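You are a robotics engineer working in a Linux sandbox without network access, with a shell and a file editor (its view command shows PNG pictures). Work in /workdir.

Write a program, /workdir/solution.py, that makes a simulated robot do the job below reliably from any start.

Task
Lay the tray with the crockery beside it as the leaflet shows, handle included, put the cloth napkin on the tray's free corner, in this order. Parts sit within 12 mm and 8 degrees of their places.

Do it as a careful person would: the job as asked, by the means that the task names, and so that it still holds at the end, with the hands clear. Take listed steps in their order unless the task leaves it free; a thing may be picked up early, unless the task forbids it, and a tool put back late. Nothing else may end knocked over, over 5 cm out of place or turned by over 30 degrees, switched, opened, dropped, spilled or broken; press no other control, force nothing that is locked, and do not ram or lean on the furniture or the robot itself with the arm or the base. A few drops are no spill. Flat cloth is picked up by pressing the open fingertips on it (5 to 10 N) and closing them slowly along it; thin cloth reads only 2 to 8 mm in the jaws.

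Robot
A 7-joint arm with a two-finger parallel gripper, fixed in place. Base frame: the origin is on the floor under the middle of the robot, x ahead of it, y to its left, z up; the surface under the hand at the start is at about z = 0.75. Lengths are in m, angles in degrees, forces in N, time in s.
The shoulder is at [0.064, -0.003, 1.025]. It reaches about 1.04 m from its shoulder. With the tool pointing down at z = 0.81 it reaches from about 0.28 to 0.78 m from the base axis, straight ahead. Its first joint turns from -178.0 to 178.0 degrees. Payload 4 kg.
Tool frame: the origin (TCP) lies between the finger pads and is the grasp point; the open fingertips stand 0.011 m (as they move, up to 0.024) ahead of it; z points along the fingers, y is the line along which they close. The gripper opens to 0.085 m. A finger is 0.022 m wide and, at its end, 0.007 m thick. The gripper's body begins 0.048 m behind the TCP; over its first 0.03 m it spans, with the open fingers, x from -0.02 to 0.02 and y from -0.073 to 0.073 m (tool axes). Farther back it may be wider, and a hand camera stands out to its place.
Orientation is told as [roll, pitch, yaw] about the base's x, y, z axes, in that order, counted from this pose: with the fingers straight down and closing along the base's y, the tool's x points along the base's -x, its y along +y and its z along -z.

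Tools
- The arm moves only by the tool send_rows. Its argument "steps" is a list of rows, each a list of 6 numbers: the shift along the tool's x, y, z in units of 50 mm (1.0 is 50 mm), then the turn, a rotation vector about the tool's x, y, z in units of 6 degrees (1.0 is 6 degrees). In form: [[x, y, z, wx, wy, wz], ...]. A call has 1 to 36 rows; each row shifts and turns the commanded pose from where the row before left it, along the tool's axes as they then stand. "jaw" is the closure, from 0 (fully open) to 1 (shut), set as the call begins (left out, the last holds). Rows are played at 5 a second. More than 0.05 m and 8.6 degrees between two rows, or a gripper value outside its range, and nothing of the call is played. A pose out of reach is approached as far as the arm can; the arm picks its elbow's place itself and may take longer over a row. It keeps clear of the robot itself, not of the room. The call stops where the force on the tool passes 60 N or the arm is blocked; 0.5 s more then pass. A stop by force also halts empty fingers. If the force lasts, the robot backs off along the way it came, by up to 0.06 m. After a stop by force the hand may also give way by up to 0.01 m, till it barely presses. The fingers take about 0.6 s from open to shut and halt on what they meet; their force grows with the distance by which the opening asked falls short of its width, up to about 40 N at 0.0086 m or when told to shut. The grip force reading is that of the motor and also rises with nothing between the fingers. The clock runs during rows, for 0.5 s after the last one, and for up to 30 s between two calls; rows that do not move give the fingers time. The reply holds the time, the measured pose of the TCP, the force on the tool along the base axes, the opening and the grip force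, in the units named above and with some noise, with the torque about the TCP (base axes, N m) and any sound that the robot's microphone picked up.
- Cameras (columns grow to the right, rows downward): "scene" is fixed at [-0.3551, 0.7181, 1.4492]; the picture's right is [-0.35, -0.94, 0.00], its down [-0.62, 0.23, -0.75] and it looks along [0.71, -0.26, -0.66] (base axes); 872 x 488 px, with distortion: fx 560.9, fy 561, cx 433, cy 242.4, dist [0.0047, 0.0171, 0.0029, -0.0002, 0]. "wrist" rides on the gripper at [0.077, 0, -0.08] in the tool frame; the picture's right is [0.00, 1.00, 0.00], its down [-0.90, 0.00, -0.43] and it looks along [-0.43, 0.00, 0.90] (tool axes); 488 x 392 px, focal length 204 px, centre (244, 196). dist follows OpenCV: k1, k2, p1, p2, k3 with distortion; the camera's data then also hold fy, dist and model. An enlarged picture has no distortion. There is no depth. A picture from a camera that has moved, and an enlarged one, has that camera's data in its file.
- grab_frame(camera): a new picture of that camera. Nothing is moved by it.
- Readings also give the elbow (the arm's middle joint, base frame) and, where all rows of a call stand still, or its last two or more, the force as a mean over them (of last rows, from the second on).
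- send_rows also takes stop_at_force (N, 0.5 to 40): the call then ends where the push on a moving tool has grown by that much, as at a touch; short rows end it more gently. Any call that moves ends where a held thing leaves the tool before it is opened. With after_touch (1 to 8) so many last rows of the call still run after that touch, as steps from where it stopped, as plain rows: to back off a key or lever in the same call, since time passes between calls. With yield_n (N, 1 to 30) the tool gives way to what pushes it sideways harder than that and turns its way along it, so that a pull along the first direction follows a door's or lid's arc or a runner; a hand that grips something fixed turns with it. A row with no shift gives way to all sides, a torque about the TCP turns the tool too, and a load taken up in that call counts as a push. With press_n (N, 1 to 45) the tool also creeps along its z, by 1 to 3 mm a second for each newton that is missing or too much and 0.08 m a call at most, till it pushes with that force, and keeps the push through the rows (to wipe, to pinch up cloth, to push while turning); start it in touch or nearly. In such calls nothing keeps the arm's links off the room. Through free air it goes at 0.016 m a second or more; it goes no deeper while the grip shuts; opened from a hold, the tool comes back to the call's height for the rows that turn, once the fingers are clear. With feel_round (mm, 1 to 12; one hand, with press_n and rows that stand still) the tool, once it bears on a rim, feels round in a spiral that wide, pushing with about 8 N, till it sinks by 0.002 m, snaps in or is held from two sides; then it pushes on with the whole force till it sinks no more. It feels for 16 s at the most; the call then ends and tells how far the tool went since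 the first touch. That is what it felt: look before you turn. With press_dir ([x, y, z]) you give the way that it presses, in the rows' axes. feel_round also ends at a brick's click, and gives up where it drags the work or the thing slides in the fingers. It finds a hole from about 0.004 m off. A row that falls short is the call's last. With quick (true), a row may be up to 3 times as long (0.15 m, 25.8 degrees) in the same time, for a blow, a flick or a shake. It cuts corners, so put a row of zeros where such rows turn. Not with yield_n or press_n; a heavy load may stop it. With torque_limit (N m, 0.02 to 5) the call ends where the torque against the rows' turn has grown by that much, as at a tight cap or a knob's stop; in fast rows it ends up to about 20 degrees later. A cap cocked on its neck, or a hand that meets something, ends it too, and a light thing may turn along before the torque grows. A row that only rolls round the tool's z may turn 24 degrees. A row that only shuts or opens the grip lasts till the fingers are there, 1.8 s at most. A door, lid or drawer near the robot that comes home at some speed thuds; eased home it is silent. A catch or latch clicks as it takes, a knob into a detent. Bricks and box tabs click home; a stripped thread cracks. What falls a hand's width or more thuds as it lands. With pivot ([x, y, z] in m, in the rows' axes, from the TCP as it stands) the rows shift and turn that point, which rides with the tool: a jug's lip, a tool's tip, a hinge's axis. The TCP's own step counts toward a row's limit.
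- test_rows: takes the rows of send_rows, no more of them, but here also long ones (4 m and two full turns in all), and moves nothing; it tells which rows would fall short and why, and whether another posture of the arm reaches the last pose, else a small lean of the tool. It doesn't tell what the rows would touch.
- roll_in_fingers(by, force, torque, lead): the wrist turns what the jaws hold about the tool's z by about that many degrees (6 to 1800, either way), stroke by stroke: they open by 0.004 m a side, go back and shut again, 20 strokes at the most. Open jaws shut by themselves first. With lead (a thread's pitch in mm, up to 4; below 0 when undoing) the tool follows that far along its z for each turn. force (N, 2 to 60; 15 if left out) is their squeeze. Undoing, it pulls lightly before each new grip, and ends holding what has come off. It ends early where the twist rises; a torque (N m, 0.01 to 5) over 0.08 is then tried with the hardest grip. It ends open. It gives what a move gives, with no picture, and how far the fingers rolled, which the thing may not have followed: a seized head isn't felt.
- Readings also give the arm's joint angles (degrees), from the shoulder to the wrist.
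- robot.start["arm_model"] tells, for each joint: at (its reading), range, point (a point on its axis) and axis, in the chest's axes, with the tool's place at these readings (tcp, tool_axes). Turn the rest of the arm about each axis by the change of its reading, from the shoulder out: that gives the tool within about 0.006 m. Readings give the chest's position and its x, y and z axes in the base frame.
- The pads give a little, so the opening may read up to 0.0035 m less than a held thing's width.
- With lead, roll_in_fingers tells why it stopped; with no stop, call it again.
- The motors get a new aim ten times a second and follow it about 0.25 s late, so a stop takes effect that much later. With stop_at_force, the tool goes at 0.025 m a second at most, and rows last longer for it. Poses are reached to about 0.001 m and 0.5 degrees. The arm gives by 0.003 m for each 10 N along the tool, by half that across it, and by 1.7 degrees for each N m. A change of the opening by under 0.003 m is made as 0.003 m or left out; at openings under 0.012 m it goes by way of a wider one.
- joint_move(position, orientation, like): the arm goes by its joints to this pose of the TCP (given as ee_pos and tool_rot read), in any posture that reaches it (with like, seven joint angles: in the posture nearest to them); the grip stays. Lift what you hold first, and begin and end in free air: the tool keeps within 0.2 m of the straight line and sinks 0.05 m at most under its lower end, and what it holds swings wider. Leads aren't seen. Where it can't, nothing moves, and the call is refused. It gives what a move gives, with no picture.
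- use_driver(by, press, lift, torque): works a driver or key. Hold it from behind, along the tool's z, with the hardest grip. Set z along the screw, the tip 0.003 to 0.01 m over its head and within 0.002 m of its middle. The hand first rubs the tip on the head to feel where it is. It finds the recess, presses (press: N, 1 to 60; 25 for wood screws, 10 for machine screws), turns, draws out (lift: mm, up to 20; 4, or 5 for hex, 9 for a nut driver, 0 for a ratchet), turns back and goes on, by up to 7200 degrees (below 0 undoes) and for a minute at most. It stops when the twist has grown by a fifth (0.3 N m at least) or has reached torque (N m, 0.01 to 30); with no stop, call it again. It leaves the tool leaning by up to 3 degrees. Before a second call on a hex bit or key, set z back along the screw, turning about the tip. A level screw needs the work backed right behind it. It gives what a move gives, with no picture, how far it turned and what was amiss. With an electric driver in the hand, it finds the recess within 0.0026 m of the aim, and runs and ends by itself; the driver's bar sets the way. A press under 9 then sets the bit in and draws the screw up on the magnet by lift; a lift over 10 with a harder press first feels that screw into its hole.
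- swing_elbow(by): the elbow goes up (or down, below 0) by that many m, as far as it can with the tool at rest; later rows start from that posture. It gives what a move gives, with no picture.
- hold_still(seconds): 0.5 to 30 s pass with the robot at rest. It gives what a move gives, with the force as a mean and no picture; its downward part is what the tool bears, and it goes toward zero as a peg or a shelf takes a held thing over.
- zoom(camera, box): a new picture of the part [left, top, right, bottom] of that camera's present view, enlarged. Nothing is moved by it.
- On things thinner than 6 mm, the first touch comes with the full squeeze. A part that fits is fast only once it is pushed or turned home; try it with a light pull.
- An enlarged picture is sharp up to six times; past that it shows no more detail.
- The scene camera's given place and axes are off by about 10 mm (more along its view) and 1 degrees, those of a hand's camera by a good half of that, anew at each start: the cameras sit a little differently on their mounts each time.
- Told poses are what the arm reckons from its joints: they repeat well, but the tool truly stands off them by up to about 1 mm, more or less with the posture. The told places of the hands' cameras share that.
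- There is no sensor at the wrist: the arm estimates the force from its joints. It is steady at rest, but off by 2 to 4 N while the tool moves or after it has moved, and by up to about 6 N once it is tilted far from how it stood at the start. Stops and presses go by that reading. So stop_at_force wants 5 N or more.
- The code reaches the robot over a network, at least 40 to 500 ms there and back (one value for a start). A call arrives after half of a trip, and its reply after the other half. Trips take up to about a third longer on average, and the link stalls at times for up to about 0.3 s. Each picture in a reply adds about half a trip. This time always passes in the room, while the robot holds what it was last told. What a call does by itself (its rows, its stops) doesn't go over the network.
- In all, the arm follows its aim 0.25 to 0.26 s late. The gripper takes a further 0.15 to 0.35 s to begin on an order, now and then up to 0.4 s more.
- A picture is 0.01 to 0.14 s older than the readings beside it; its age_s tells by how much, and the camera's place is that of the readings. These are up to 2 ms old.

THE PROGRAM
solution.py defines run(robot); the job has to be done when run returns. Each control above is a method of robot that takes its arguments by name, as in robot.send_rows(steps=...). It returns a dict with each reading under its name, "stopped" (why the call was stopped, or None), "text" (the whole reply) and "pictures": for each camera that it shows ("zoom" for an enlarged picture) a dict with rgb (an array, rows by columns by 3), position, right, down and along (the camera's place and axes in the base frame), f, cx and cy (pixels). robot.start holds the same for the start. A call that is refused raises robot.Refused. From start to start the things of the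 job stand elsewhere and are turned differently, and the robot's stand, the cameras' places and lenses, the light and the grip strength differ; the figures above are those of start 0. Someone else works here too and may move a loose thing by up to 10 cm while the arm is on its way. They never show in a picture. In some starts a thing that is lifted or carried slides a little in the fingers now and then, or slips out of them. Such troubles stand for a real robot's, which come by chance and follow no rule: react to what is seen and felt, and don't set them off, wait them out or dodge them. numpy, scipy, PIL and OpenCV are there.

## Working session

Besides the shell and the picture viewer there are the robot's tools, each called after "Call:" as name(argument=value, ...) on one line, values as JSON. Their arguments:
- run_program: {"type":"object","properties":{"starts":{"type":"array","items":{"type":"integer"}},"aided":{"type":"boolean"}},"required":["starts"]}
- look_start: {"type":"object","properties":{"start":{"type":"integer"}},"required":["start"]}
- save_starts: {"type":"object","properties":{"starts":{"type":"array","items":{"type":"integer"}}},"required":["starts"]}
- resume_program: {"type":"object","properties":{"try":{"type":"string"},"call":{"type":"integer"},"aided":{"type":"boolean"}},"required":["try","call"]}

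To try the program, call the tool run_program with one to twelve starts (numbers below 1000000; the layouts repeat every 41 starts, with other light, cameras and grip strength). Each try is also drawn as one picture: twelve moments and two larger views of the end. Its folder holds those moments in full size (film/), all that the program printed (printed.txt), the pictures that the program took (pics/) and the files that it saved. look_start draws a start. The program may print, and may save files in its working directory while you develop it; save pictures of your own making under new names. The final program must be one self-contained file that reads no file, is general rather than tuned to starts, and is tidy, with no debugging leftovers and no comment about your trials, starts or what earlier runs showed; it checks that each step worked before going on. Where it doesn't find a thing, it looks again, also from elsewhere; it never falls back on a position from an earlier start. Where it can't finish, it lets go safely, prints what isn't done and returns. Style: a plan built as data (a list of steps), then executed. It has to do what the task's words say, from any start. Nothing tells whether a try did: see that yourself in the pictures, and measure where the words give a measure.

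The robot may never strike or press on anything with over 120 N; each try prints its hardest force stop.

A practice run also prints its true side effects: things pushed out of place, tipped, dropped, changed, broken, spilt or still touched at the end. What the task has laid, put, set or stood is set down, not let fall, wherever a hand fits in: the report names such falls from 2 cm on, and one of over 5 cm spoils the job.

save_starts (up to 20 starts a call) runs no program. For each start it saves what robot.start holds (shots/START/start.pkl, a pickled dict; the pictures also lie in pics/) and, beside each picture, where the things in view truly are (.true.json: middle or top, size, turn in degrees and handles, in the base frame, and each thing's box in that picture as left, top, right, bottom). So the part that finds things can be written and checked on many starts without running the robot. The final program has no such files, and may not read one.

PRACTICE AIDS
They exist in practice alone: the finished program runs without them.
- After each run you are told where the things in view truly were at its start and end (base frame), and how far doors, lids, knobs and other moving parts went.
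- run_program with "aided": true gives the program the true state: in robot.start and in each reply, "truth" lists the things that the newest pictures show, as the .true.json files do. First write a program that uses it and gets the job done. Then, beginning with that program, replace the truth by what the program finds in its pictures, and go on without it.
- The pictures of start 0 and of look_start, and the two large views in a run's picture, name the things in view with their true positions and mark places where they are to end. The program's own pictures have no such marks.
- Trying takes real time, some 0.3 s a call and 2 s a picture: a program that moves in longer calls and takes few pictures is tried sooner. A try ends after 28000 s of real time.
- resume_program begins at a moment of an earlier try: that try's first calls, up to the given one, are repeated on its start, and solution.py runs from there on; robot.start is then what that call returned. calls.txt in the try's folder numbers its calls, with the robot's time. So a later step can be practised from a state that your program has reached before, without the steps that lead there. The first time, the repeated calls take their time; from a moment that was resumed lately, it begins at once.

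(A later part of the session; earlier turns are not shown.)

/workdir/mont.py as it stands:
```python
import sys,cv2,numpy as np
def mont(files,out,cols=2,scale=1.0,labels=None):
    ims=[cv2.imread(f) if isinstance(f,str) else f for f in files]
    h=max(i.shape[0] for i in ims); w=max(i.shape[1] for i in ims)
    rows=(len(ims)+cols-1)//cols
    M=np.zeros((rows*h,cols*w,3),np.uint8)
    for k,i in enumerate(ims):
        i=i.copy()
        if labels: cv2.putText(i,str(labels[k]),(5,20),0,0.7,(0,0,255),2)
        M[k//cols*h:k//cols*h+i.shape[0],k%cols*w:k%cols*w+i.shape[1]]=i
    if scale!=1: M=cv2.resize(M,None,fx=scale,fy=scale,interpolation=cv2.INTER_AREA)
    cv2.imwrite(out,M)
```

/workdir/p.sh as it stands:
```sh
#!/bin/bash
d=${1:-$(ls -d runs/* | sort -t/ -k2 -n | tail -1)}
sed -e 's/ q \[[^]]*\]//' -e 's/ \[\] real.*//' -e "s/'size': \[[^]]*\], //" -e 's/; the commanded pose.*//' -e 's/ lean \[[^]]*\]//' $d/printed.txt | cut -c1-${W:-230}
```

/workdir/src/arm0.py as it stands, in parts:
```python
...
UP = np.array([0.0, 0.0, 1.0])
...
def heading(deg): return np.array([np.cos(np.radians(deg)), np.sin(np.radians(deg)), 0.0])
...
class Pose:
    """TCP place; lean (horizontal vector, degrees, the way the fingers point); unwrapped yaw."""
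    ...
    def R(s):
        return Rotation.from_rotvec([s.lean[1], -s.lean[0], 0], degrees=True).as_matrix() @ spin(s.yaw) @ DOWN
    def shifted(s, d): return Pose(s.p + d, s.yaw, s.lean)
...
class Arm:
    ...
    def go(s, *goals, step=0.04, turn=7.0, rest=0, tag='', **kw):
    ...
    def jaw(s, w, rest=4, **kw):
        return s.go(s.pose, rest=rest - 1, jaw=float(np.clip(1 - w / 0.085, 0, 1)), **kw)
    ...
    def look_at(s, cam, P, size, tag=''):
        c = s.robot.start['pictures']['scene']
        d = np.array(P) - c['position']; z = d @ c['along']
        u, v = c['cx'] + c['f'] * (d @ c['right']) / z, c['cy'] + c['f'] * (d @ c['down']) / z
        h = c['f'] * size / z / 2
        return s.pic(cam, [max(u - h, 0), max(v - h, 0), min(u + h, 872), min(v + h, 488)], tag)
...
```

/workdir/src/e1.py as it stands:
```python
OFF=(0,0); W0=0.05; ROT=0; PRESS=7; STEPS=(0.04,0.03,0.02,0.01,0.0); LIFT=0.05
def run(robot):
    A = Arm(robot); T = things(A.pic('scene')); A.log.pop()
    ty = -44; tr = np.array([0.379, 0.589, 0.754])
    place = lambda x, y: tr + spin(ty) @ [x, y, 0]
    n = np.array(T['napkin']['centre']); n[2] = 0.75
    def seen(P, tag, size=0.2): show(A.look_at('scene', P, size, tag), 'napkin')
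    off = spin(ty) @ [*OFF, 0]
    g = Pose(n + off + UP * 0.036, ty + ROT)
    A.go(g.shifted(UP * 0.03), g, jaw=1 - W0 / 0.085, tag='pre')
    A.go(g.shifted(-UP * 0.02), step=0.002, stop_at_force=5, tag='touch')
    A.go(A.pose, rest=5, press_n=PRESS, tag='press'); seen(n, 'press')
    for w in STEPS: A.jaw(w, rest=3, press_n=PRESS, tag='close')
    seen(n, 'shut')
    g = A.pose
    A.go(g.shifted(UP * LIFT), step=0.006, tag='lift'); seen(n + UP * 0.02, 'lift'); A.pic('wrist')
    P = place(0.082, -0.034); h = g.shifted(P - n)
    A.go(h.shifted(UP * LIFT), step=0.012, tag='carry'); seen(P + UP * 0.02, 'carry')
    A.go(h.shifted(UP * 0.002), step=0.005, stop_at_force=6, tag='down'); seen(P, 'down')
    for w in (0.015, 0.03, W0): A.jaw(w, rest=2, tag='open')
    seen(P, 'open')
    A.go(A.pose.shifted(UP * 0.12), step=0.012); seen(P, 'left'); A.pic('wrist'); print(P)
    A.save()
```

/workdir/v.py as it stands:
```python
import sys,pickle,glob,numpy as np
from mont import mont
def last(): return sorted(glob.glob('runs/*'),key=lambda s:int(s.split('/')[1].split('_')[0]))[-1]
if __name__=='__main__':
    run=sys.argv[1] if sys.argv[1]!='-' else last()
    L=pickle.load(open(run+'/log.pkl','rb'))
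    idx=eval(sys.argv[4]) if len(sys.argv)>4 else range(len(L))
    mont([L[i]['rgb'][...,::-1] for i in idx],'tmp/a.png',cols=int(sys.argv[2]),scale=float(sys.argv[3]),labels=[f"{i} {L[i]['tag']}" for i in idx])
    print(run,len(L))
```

View /workdir/tmp/a.png

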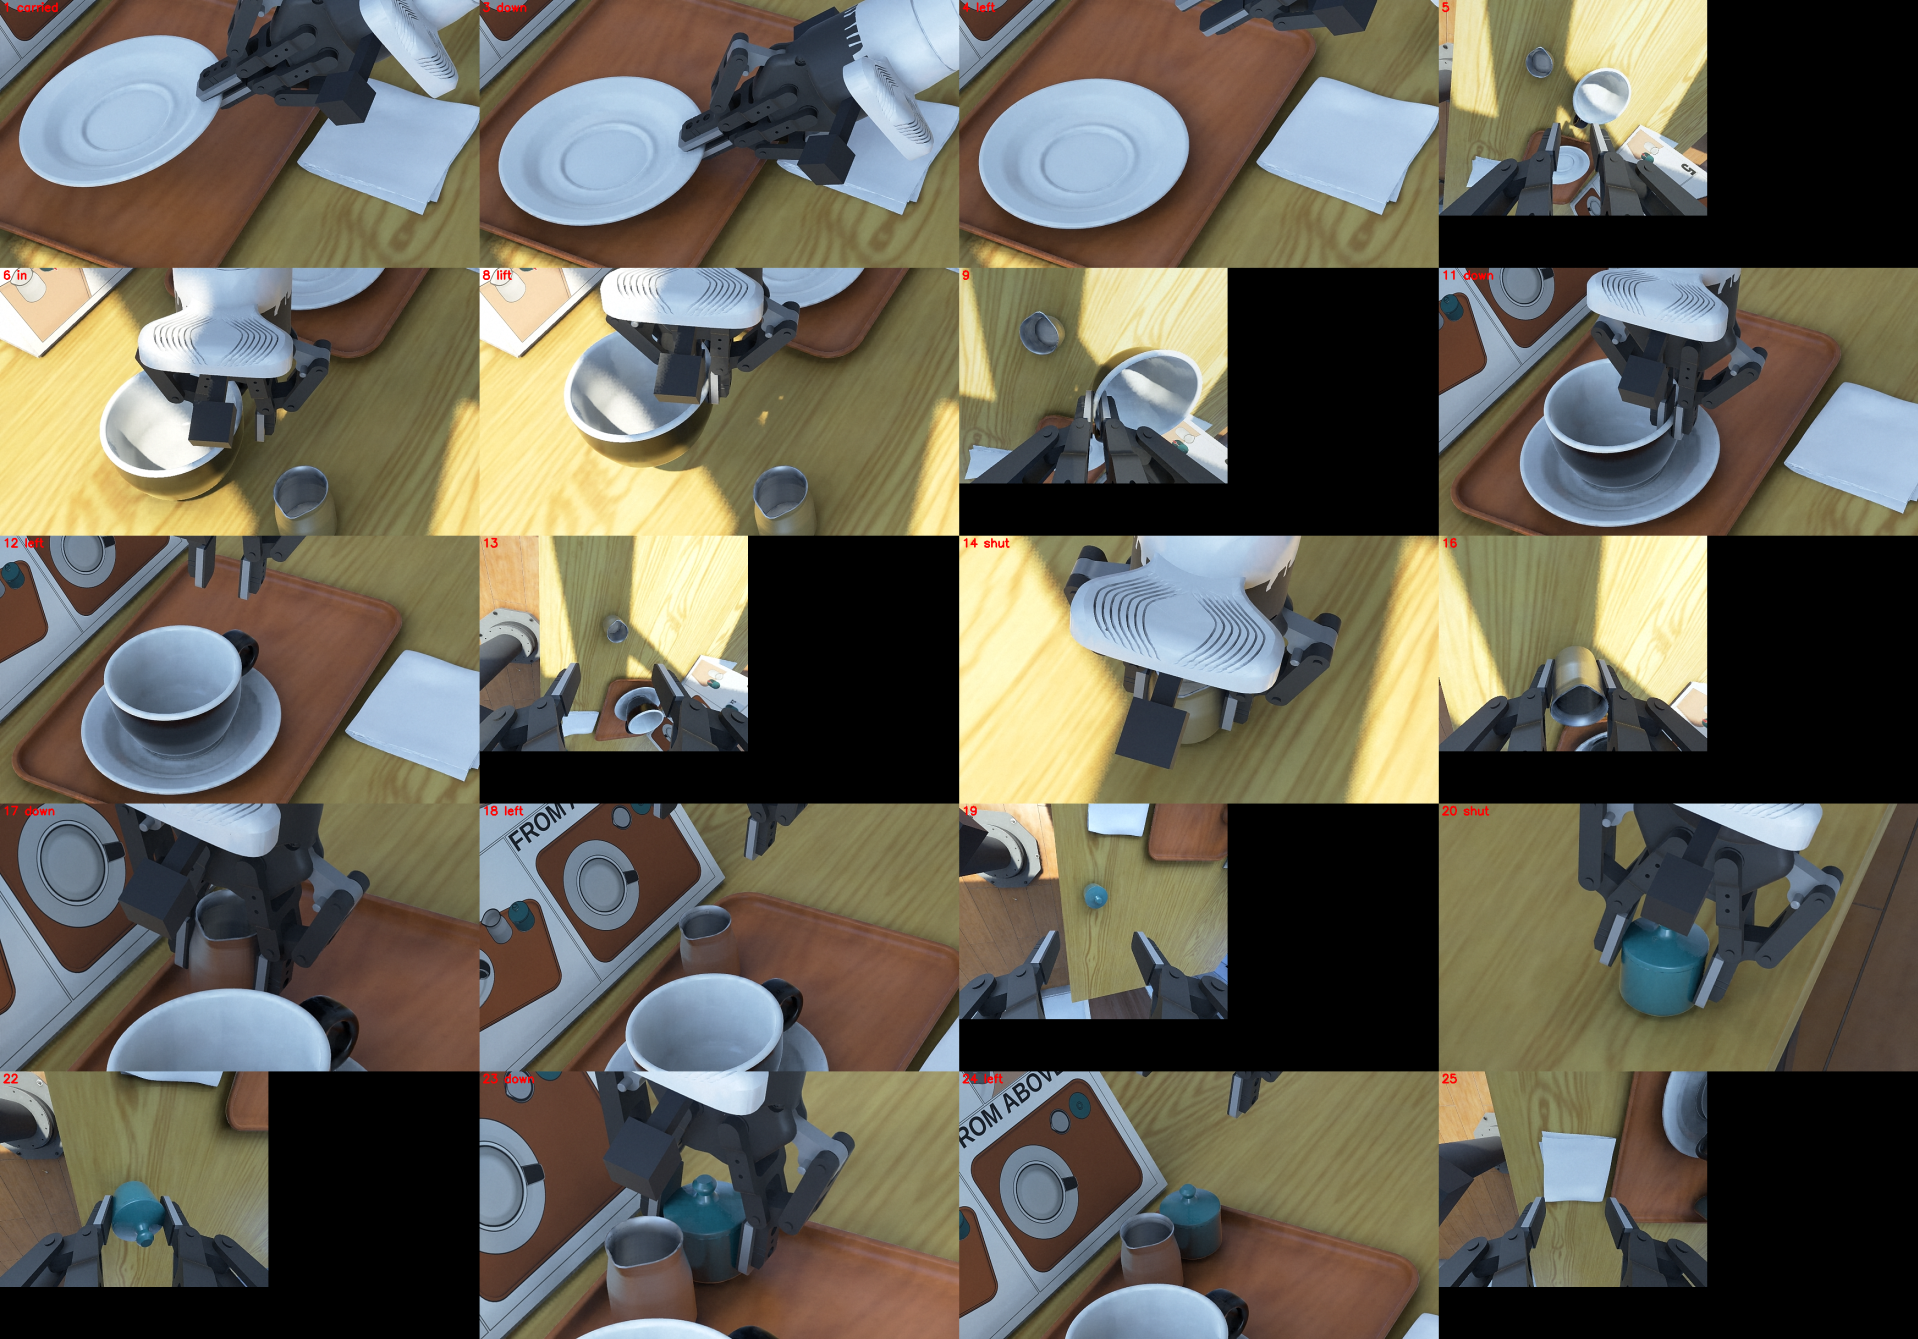

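```bash
cd /workdir; python3 - <<'E'
s=open('src/arm0.py').read()
s=s.replace("        c = s.robot.start['pictures']['scene']\n","        if not hasattr(s, 'sc'): s.sc = s.robot.grab_frame(camera='scene')['pictures']['scene']\n        c = s.sc\n")
open('src/arm0.py','w').write(s)
E
cat src/arm0.py src/e1.py > solution.py; rm tmp/a.png
```

```text
(no output)
```

Call:
resume_program(try="runs/007_start0", call=65, aided=true)

```text
start 0: the program ran to its end; ended at 123 s after 26 calls; force stops 0; side effects: none; picture: runs/009_start0/film.png
truly, at the start (base frame, m): saucer middle [0.508, 0.349, 0.761], turned 141.0 degrees; coffee cup middle [0.166, 0.761, 0.784], turned -50.0 degrees; steel creamer middle [0.07, 0.696, 0.777], turned -31.0 degrees; small sugar pot middle [0.385, 0.28, 0.778], turned -24.0 degrees; cloth napkin middle [0.296, 0.428, 0.752], its own corners [[0.218, 0.436, 0.751], [0.224, 0.422, 0.753], [0.226, 0.428, 0.753], [0.224, 0.431, 0.755]], 28% lying open; tray's free corner top [0.414, 0.508, 0.754], turned -44.0 degrees; wooden tray middle [0.379, 0.589, 0.757], turned -44.0 degrees
truly, at the end (base frame, m): saucer middle [0.338, 0.629, 0.765], turned 111.0 degrees; coffee cup middle [0.344, 0.618, 0.796], turned -63.0 degrees; steel creamer middle [0.471, 0.601, 0.781], turned -44.0 degrees; small sugar pot middle [0.507, 0.562, 0.782], turned -24.0 degrees; cloth napkin middle [0.413, 0.506, 0.759], its own corners [[0.35, 0.531, 0.755], [0.346, 0.503, 0.756], [0.348, 0.507, 0.756], [0.346, 0.512, 0.758]], 24% lying open; tray's free corner top [0.414, 0.508, 0.754], turned -44.0 degrees; wooden tray middle [0.379, 0.589, 0.757], turned -44.0 degrees; leaflet middle [0.52, 0.783, 0.883], turned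 -48.0 degrees
.1] T [-0.17, -0.25, 0.03] w 0.0036 g 14.3 q [63.9, 54.2, 19.7, 63.7, -17.5, 64.8, 91.8]  [] real 19.7
   TRUE napkin {'centre': [0.414, 0.506, 0.791], 'corners': [[0.388, 0.559, 0.773], [0.359, 0.522, 0.792], [0.427, 0.452, 0.776], [0.474, 0.491, 0.774]], 'top_z': 0.828, 'own_corners': [[0.363, 0.536, 0.755], [0.364, 0.518, 0.771], [0.36, 0.515, 0.782], [0.359, 0.522, 0.792]], 'lies_open': 0.12}
down t=115.4 p [0.4145 0.5075 0.7815] err [-1.  -1.2 -1. ] yaw -43.8/-43.8 lean [0.2 0.1] F [-0.4, 0.9, 0.9] T [-0.09, -0.18, 0.08] w 0.0036 g 13.8 q [64.1, 57.3, 19.7, 65.9, -19.0, 59.7, 92.9] stopped in row 10: the force on the tool changed by as much as was asked; the commanded pose now lies on the row's line, as far along as the tool got [] real 18.7
   TRUE napkin {'centre': [0.415, 0.508, 0.76], 'corners': [[0.481, 0.503, 0.76], [0.398, 0.569, 0.763], [0.354, 0.512, 0.756], [0.426, 0.448, 0.76]], 'top_z': 0.787, 'own_corners': [[0.355, 0.535, 0.755], [0.354, 0.512, 0.756], [0.355, 0.515, 0.757], [0.357, 0.523, 0.759]], 'lies_open': 0.18}
open t=116.8 p [0.4145 0.5073 0.7809] err [ 0.  -0.2 -0.6] yaw -43.8/-43.8 lean [0.2 0.1] F [-0.3, 0.1, 0.9] T [-0.04, -0.16, 0.1] w 0.0144 g 0.1 q [64.1, 57.3, 19.7, 65.9, -19.0, 59.6, 92.9]  [] real 11.0
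open t=118.2 p [0.4145 0.5073 0.7809] err [ 0.  -0.2 -0.6] yaw -43.8/-43.8 lean [0.2 0.1] F [-0.4, 0.2, -0.3] T [-0.04, -0.18, 0.1] w 0.0304 g 0.1 q [64.1, 57.3, 19.7, 65.9, -19.0, 59.6, 92.9]  [] real 8.1
open t=119.7 p [0.4145 0.5073 0.7809] err [ 0.  -0.2 -0.6] yaw -43.8/-43.8 lean [0.2 0.1] F [-0.4, 0.1, -0.5] T [-0.04, -0.16, 0.1] w 0.0504 g 0.1 q [64.1, 57.3, 19.7, 65.9, -19.0, 59.6, 92.9]  [] real 5.4
   TRUE napkin {'centre': [0.413, 0.506, 0.759], 'corners': [[0.486, 0.506, 0.758], [0.405, 0.578, 0.755], [0.346, 0.503, 0.756], [0.423, 0.435, 0.766]], 'top_z': 0.778, 'own_corners': [[0.35, 0.531, 0.755], [0.346, 0.503, 0.756], [0.348, 0.507, 0.756], [0.346, 0.512, 0.758]], 'lies_open': 0.24}
 t=122.4 p [0.4139 0.5074 0.9008] err [-0.6 -0.1 -0.7] yaw -43.8/-43.8 lean [0.2 0.1] F [0.6, 0.0, -0.2] T [-0.07, 0.0, -0.01] w 0.0504 g 0.0 q [64.2, 49.5, 21.2, 58.6, -16.5, 74.3, 90.7]  [] real 1.6
   TRUE napkin {'centre': [0.413, 0.506, 0.759], 'corners': [[0.486, 0.506, 0.758], [0.405, 0.578, 0.755], [0.346, 0.503, 0.756], [0.423, 0.435, 0.766]], 'top_z': 0.778, 'own_corners': [[0.35, 0.531, 0.755], [0.346, 0.503, 0.756], [0.348, 0.507, 0.756], [0.346, 0.512, 0.758]], 'lies_open': 0.24}
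[0.41436748 0.50758046 0.754     ]
```

```bash
cd /workdir; python3 v.py - 4 0.55; W=330 ./p.sh | sed 's/ T \[[^]]*\]//; s/ err \[[^]]*\]//' | head -14
```

```text
runs/009_start0 9
pre t=90.0 p [0.2957 0.4277 0.786 ] yaw -43.8/-44.0 F [-0.6, 1.0, 0.5] w 0.0496 g 0.0 
touch t=92.6 p [0.2964 0.4285 0.7732] yaw -43.8/-44.0 F [-0.1, -0.9, 1.3] w 0.05 g 1.1 stopped in row 10: the force on the tool changed by as much as was asked
press t=94.3 p [0.2964 0.4283 0.7729] yaw -43.8/-43.8 F [-0.7, -1.0, 6.3] w 0.05 g 0.5 
   TRUE napkin {'centre': [0.296, 0.428, 0.752], 'corners': [[0.373, 0.425, 0.753], [0.298, 0.507, 0.755], [0.218, 0.436, 0.751], [0.297, 0.352, 0.761]], 'top_z': 0.761, 'own_corners': [[0.218, 0.436, 0.751], [0.224, 0.422, 0.753], [0.226, 0.428, 0.753], [0.224, 0.431, 0.755]], 'lies_open': 0.27}
close t=96.1 p [0.2965 0.4294 0.7743] yaw -43.8/-43.8 F [-0.1, 0.3, 7.0] w 0.0404 g 2.1 
close t=97.8 p [0.2966 0.4296 0.7756] yaw -43.7/-43.8 F [-0.4, 0.2, 6.2] w 0.0284 g 1.2 
close t=99.4 p [0.2965 0.4296 0.7761] yaw -43.7/-43.7 F [-0.9, 0.7, 7.4] w 0.0188 g 1.5 
close t=101.0 p [0.2974 0.4303 0.7763] yaw -43.7/-43.7 F [-0.4, 1.5, 6.5] w 0.01 g 2.7 
close t=106.9 p [0.2971 0.4291 0.7765] yaw -43.8/-43.7 F [0.9, 1.5, 7.0] w 0.0036 g 14.2 
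   TRUE napkin {'centre': [0.296, 0.429, 0.756], 'corners': [[0.362, 0.426, 0.759], [0.28, 0.491, 0.759], [0.224, 0.442, 0.751], [0.308, 0.365, 0.754]], 'top_z': 0.782, 'own_corners': [[0.224, 0.442, 0.751], [0.236, 0.435, 0.753], [0.238, 0.439, 0.754], [0.24, 0.444, 0.755]], 'lies_open': 0.19}
lift t=109.3 p [0.2963 0.4291 0.8226] yaw -43.7/-43.8 F [-0.2, 0.2, -0.5] w 0.0036 g 14.1 
   TRUE napkin {'centre': [0.295, 0.428, 0.79], 'corners': [[0.27, 0.481, 0.772], [0.24, 0.442, 0.79], [0.308, 0.373, 0.774], [0.356, 0.413, 0.773]], 'top_z': 0.826, 'own_corners': [[0.245, 0.458, 0.752], [0.245, 0.439, 0.769], [0.241, 0.436, 0.78], [0.24, 0.442, 0.79]], 'lies_open': 0.12}
carry t=112.5 p [0.4152 0.5077 0.8244] yaw -43.8/-43.8 F [-0.9, 0.9, 0.1] w 0.0036 g 14.3 
   TRUE napkin {'centre': [0.414, 0.506, 0.791], 'corners': [[0.388, 0.559, 0.773], [0.359, 0.522, 0.792], [0.427, 0.452, 0.776], [0.474, 0.491, 0.774]], 'top_z': 0.828, 'own_corners': [[0.363, 0.536, 0.755], [0.364, 0.518, 0.771], [0.36, 0.515, 0.782], [0.359, 0.522, 0.792]], 'lies_open': 0.12}
```

View /workdir/tmp/a.png

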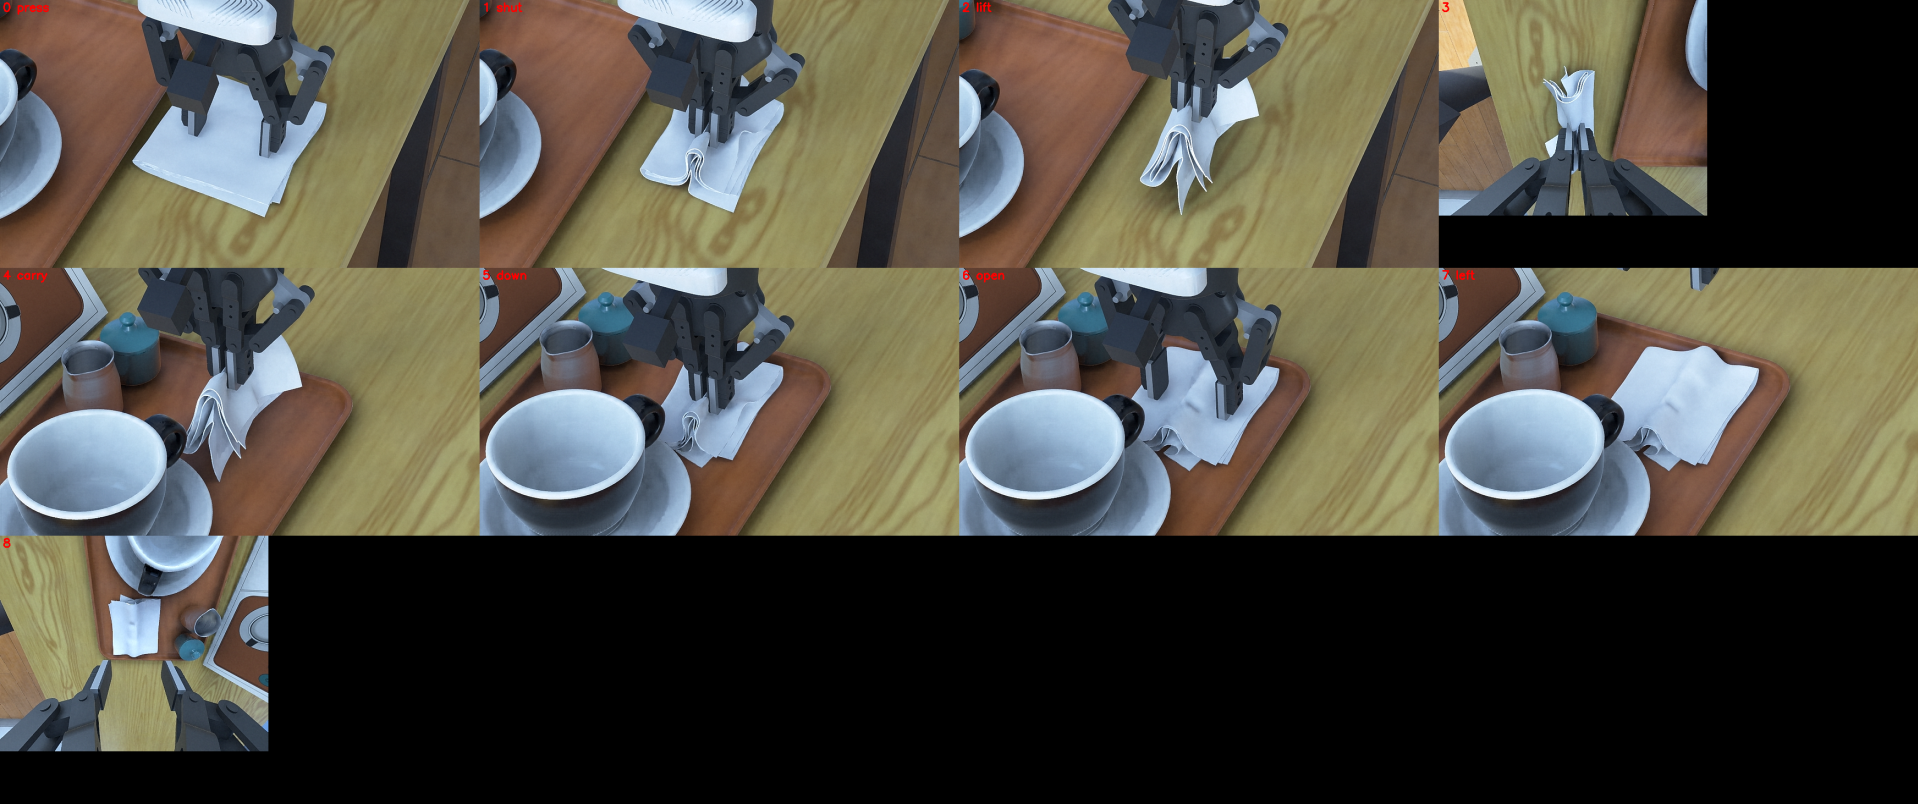

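```bash
cd /workdir; python3 - <<'E'
s=open('src/e1.py').read()
s=s.replace("W0=0.05; ROT=0; PRESS=7; STEPS=(0.04,0.03,0.02,0.01,0.0); LIFT=0.05","W0=0.045; ROT=0; PRESS=7; STEPS=(0.03,0.015,0.0); LIFT=0.055")
s=s.replace("    A.go(A.pose, rest=5, press_n=PRESS, tag='press'); seen(n, 'press')","    A.go(A.pose, rest=2, press_n=PRESS, tag='press')")
s=s.replace("A.jaw(w, rest=3, press_n","A.jaw(w, rest=1, press_n")
s=s.replace("h.shifted(UP * 0.002), step=0.005, stop_at_force=6","h.shifted(-UP * 0.002), step=0.005, stop_at_force=6")
s=s.replace("for w in (0.015, 0.03, W0): A.jaw(w, rest=2, tag='open')","A.go(A.pose, rest=2, press_n=4, tag='press')\n    for w in (0.015, 0.03, W0): A.jaw(w, rest=2, press_n=4, tag='open')")
open('src/e1.py','w').write(s)
E
cat src/arm0.py src/e1.py > solution.py; rm tmp/a.png
```

```text
(no output)
```

Call:
resume_program(try="runs/007_start0", call=65, aided=true)

```text
start 0: the program ran to its end; ended at 119 s after 24 calls; force stops 0; side effects: none; picture: runs/010_start0/film.png
truly, at the start (base frame, m): saucer middle [0.508, 0.349, 0.761], turned 141.0 degrees; coffee cup middle [0.166, 0.761, 0.784], turned -50.0 degrees; steel creamer middle [0.07, 0.696, 0.777], turned -31.0 degrees; small sugar pot middle [0.385, 0.28, 0.778], turned -24.0 degrees; cloth napkin middle [0.296, 0.428, 0.752], its own corners [[0.218, 0.436, 0.751], [0.224, 0.422, 0.753], [0.226, 0.428, 0.753], [0.224, 0.431, 0.755]], 28% lying open; tray's free corner top [0.414, 0.508, 0.754], turned -44.0 degrees; wooden tray middle [0.379, 0.589, 0.757], turned -44.0 degrees
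truly, at the end (base frame, m): saucer middle [0.338, 0.629, 0.765], turned 111.0 degrees; coffee cup middle [0.344, 0.618, 0.796], turned -63.0 degrees; steel creamer middle [0.471, 0.601, 0.781], turned -44.0 degrees; small sugar pot middle [0.507, 0.562, 0.782], turned -24.0 degrees; cloth napkin middle [0.415, 0.509, 0.759], its own corners [[0.344, 0.52, 0.755], [0.349, 0.502, 0.756], [0.349, 0.504, 0.756], [0.344, 0.505, 0.758]], 25% lying open; tray's free corner top [0.414, 0.508, 0.754], turned -44.0 degrees; wooden tray middle [0.379, 0.589, 0.757], turned -44.0 degrees; leaflet middle [0.52, 0.783, 0.883], turned -48.0 degrees
0.359, 0.518, 0.788], [0.426, 0.454, 0.779]], 'top_z': 0.829, 'own_corners': [[0.359, 0.533, 0.762], [0.369, 0.523, 0.775], [0.363, 0.517, 0.784], [0.359, 0.518, 0.788]], 'lies_open': 0.11}
down t=110.7 p [0.4142 0.5071 0.7868] err [-1.2 -1.9  8.5] yaw -43.8/-43.8 lean [0.1 0.1] F [-0.1, 0.7, 1.0] T [-0.1, -0.2, 0.02] w 0.0032 g 40.0 q [64.1, 56.9, 19.9, 65.7, -19.1, 60.4, 93.0] stopped in row 11: the force on the tool changed by as much as was asked; the commanded pose now lies on the row's line, as far along as the tool got [] real 21.7
   TRUE napkin {'centre': [0.415, 0.509, 0.762], 'corners': [[0.48, 0.504, 0.758], [0.393, 0.569, 0.762], [0.354, 0.529, 0.755], [0.435, 0.448, 0.763]], 'top_z': 0.787, 'own_corners': [[0.354, 0.529, 0.755], [0.36, 0.515, 0.756], [0.36, 0.517, 0.757], [0.357, 0.522, 0.758]], 'lies_open': 0.16}
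press t=111.9 p [0.4142 0.5073 0.7863] err [ 0.   0.2 -0.5] yaw -43.8/-43.8 lean [0.1 0.1] F [0.1, 1.0, 3.5] T [-0.32, -0.24, 0.02] w 0.0032 g 39.7 q [64.1, 56.9, 19.9, 65.6, -19.1, 60.3, 92.9]  [] real 10.8
open t=113.3 p [0.4135 0.5078 0.7826] err [-0.7  0.5 -3.7] yaw -43.8/-43.8 lean [0.1 0.1] F [-1.4, 1.5, 0.2] T [-0.18, -0.29, -0.03] w 0.0152 g 0.1 q [64.1, 57.2, 19.8, 65.8, -19.2, 59.9, 92.9]  [] real 9.5
open t=114.6 p [0.4141 0.508  0.78  ] err [ 0.6  0.2 -2.6] yaw -43.8/-43.8 lean [0.1 0.1] F [-0.6, 1.6, 3.0] T [-0.26, -0.23, -0.03] w 0.0304 g 0.4 q [64.1, 57.5, 19.7, 65.7, -19.2, 59.7, 92.9]  [] real 8.7
open t=116.0 p [0.4141 0.5076 0.7782] err [ 0.  -0.4 -1.8] yaw -43.8/-43.8 lean [0.1 0.1] F [-1.8, 0.2, 4.2] T [-0.26, -0.29, -0.13] w 0.0456 g 1.0 q [64.0, 57.6, 19.6, 65.8, -19.2, 59.6, 92.9]  [] real 7.8
   TRUE napkin {'centre': [0.415, 0.509, 0.758], 'corners': [[0.489, 0.51, 0.756], [0.407, 0.584, 0.756], [0.344, 0.503, 0.765], [0.427, 0.434, 0.761]], 'top_z': 0.774, 'own_corners': [[0.344, 0.52, 0.755], [0.349, 0.503, 0.756], [0.349, 0.504, 0.757], [0.344, 0.503, 0.765]], 'lies_open': 0.25}
 t=118.6 p [0.4139 0.5073 0.8972] err [-0.2 -0.3 -1. ] yaw -43.9/-43.8 lean [0.1 0.1] F [-0.8, 1.4, -0.5] T [-0.24, -0.29, -0.06] w 0.0452 g 0.1 q [64.1, 49.7, 21.2, 59.0, -16.7, 73.8, 90.8]  [] real 4.6
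   TRUE napkin {'centre': [0.415, 0.509, 0.759], 'corners': [[0.489, 0.51, 0.757], [0.407, 0.583, 0.757], [0.344, 0.505, 0.758], [0.427, 0.434, 0.763]], 'top_z': 0.775, 'own_corners': [[0.344, 0.52, 0.755], [0.349, 0.502, 0.756], [0.349, 0.504, 0.756], [0.344, 0.505, 0.758]], 'lies_open': 0.25}
[0.41436748 0.50758046 0.754     ]
```

```bash
cd /workdir; python3 v.py - 4 0.55; W=330 ./p.sh | sed 's/ T \[[^]]*\]//; s/ err \[[^]]*\]//' | grep -v TRUE
```

```text
runs/010_start0 8
pre t=90.0 p [0.2957 0.4277 0.786 ] yaw -43.8/-44.0 F [-0.8, 0.5, 0.6] w 0.0448 g 0.0 
touch t=92.5 p [0.2963 0.4283 0.7741] yaw -43.8/-44.0 F [-0.4, -0.3, 1.5] w 0.0448 g 1.0 stopped in row 10: the force on the tool changed by as much as was asked
press t=93.7 p [0.2964 0.4286 0.7737] yaw -43.8/-43.8 F [-1.2, -1.3, 6.7] w 0.0448 g 0.5 
close t=95.0 p [0.2962 0.4289 0.7754] yaw -43.8/-43.8 F [-1.2, 1.0, 9.3] w 0.0284 g 1.5 
close t=96.4 p [0.2966 0.4293 0.7762] yaw -43.8/-43.8 F [-1.2, -0.8, 8.3] w 0.0144 g 2.4 
close t=101.9 p [0.297  0.4294 0.7763] yaw -43.8/-43.8 F [-0.5, 0.4, 6.8] w 0.0064 g 7.4 
lift t=104.7 p [0.2956 0.4288 0.8281] yaw -43.8/-43.8 F [-0.4, 1.9, -1.2] w 0.0032 g 40.3 
carry t=107.8 p [0.4146 0.5078 0.8307] yaw -43.8/-43.8 F [-1.0, -0.9, -0.6] w 0.0032 g 39.4 
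down t=110.7 p [0.4142 0.5071 0.7868] yaw -43.8/-43.8 F [-0.1, 0.7, 1.0] w 0.0032 g 40.0 stopped in row 11: the force on the tool changed by as much as was asked
press t=111.9 p [0.4142 0.5073 0.7863] yaw -43.8/-43.8 F [0.1, 1.0, 3.5] w 0.0032 g 39.7 
open t=113.3 p [0.4135 0.5078 0.7826] yaw -43.8/-43.8 F [-1.4, 1.5, 0.2] w 0.0152 g 0.1 
open t=114.6 p [0.4141 0.508  0.78  ] yaw -43.8/-43.8 F [-0.6, 1.6, 3.0] w 0.0304 g 0.4 
open t=116.0 p [0.4141 0.5076 0.7782] yaw -43.8/-43.8 F [-1.8, 0.2, 4.2] w 0.0456 g 1.0 
 t=118.6 p [0.4139 0.5073 0.8972] yaw -43.9/-43.8 F [-0.8, 1.4, -0.5] w 0.0452 g 0.1 
[0.41436748 0.50758046 0.754     ]
```

View /workdir/tmp/a.png

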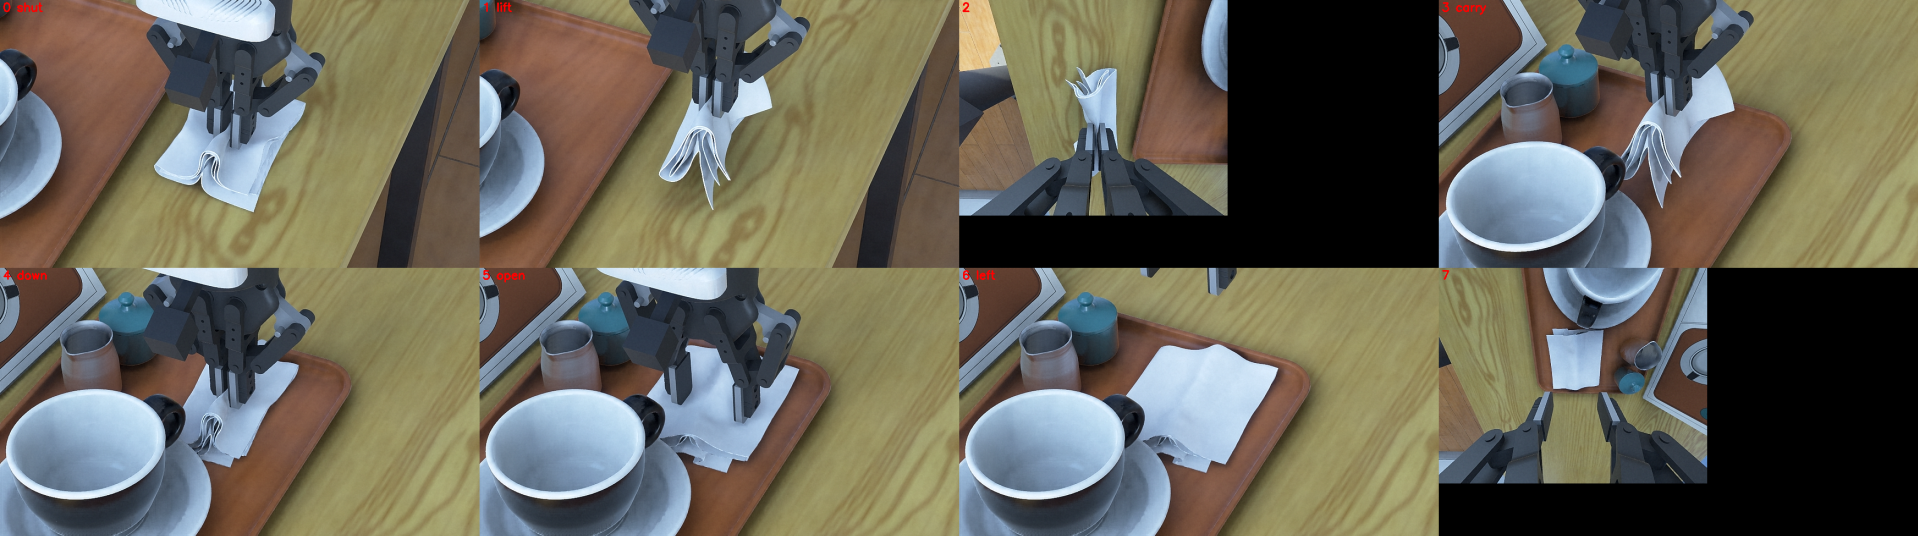

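```bash
cd /workdir; cat > src/e1.py <<'E'
def run(robot):
    A = Arm(robot)
    def test(*goals):
        path = [A.pose, *goals]
        rows = [[float(x) for x in list(a.R.T @ (b.p - a.p) / 0.05) + list(Rotation.from_matrix(a.R.T @ b.R).as_rotvec(degrees=True) / 6)] for a, b in zip(path, path[1:])]
        t = time.time(); r = robot.test_rows(steps=rows)
        g = goals[-1]; W = g.p - 0.3095 * g.R[:, 2] - [0.06, 0, 1.025]
        print('d=%.3f' % np.linalg.norm(W), {k: v for k, v in r.items() if k not in ('truth',)}, '%.1f' % (time.time() - t))
    for d in (0.70, 0.72, 0.73, 0.76):
        test(Pose(np.array([0.06, 0, 0.8]) + heading(50) * d, -60))
    test(Pose([0.4, 0.4, 0.8], -90), Pose([0.4, 0.4, 0.8], -200), Pose([0.4, 0.4, 0.8], -300))
    test(Pose([0.4, 0.4, 0.8], -90), Pose([0.4, 0.4, 0.8], 20), Pose([0.4, 0.4, 0.8], 70))
    test(Pose([0.35, 0.25, 0.8], -50, heading(40) * 55))
E
cat src/arm0.py src/e1.py > solution.py
```

```text
(no output)
```

Call:
run_program(starts=[0], aided=true)

```text
start 0: the program ran to its end; ended at 0 s after 7 calls; force stops 0; side effects: none; picture: runs/011_start0/film.png
truly, at the start (base frame, m): saucer middle [0.508, 0.349, 0.761], turned 141.0 degrees; coffee cup middle [0.166, 0.761, 0.784], turned -50.0 degrees; steel creamer middle [0.07, 0.696, 0.777], turned -31.0 degrees; small sugar pot middle [0.385, 0.28, 0.778], turned -24.0 degrees; cloth napkin middle [0.296, 0.428, 0.752], its own corners [[0.218, 0.436, 0.751], [0.224, 0.422, 0.753], [0.226, 0.428, 0.753], [0.224, 0.431, 0.755]], 28% lying open; tray's free corner top [0.414, 0.508, 0.754], turned -44.0 degrees; wooden tray middle [0.379, 0.589, 0.757], turned -44.0 degrees
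truly, at the end (base frame, m): saucer middle [0.508, 0.349, 0.761], turned 141.0 degrees; coffee cup middle [0.166, 0.761, 0.784], turned -50.0 degrees; steel creamer middle [0.07, 0.696, 0.777], turned -31.0 degrees; small sugar pot middle [0.385, 0.28, 0.778], turned -24.0 degrees; cloth napkin middle [0.296, 0.428, 0.752], its own corners [[0.218, 0.436, 0.751], [0.224, 0.422, 0.753], [0.226, 0.428, 0.753], [0.224, 0.431, 0.755]], 28% lying open; tray's free corner top [0.414, 0.508, 0.754], turned -44.0 degrees; wooden tray middle [0.379, 0.589, 0.757], turned -44.0 degrees
d=0.705 {'stopped': None, 'text': 'every row is in reach', 'every row is in reach': '', 'pictures': {}} 0.1
d=0.725 {'stopped': None, 'text': 'every row is in reach', 'every row is in reach': '', 'pictures': {}} 0.1
d=0.735 {'stopped': None, 'text': 'every row is in reach', 'every row is in reach': '', 'pictures': {}} 0.1
d=0.765 {'stopped': None, 'text': 'would fall short: row 1 (row 1: joint 4 at its end (1 is at the shoulder); short by 0.038 m and 5.0 degrees; no clear posture reaches the last pose from here; it does with the tool turned by [29.0, -8.0, 0.0] degrees about the base axes)', 'would fall short': 'row 1 (row 1: joint 4 at its end (1 is at the shoulder); short by 0.038 m and 5.0 degrees; no clear posture reaches the last pose from here; it does with the tool turned by [29.0, -8.0, 0.0] degrees about the base axes)', 'pictures': {}} 0.2
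d=0.532 {'stopped': None, 'text': 'every row is in reach', 'every row is in reach': '', 'pictures': {}} 0.1
d=0.532 {'stopped': None, 'text': 'every row is in reach', 'every row is in reach': '', 'pictures': {}} 0.1
d=0.138 {'stopped': None, 'text': 'would fall short: row 1 (row 1: joint 4 at its end (1 is at the shoulder); short by 0.102 m and 25.0 degrees; no clear posture reaches the last pose from here; it does with the tool turned by [-19.0, 23.0, 0.0] degrees about the base axes)', 'would fall short': 'row 1 (row 1: joint 4 at its end (1 is at the shoulder); short by 0.102 m and 25.0 degrees; no clear posture reaches the last pose from here; it does with the tool turned by [-19.0, 23.0, 0.0] degrees about the base axes)', 'pictures': {}} 0.1
```

```bash
cd /workdir; cat $(ls -d runs/* | tail -1)/printed.txt | head -3
```

```text
d=0.705 {'stopped': None, 'text': 'every row is in reach', 'every row is in reach': '', 'pictures': {}} 0.1
d=0.725 {'stopped': None, 'text': 'every row is in reach', 'every row is in reach': '', 'pictures': {}} 0.1
d=0.735 {'stopped': None, 'text': 'every row is in reach', 'every row is in reach': '', 'pictures': {}} 0.1
```

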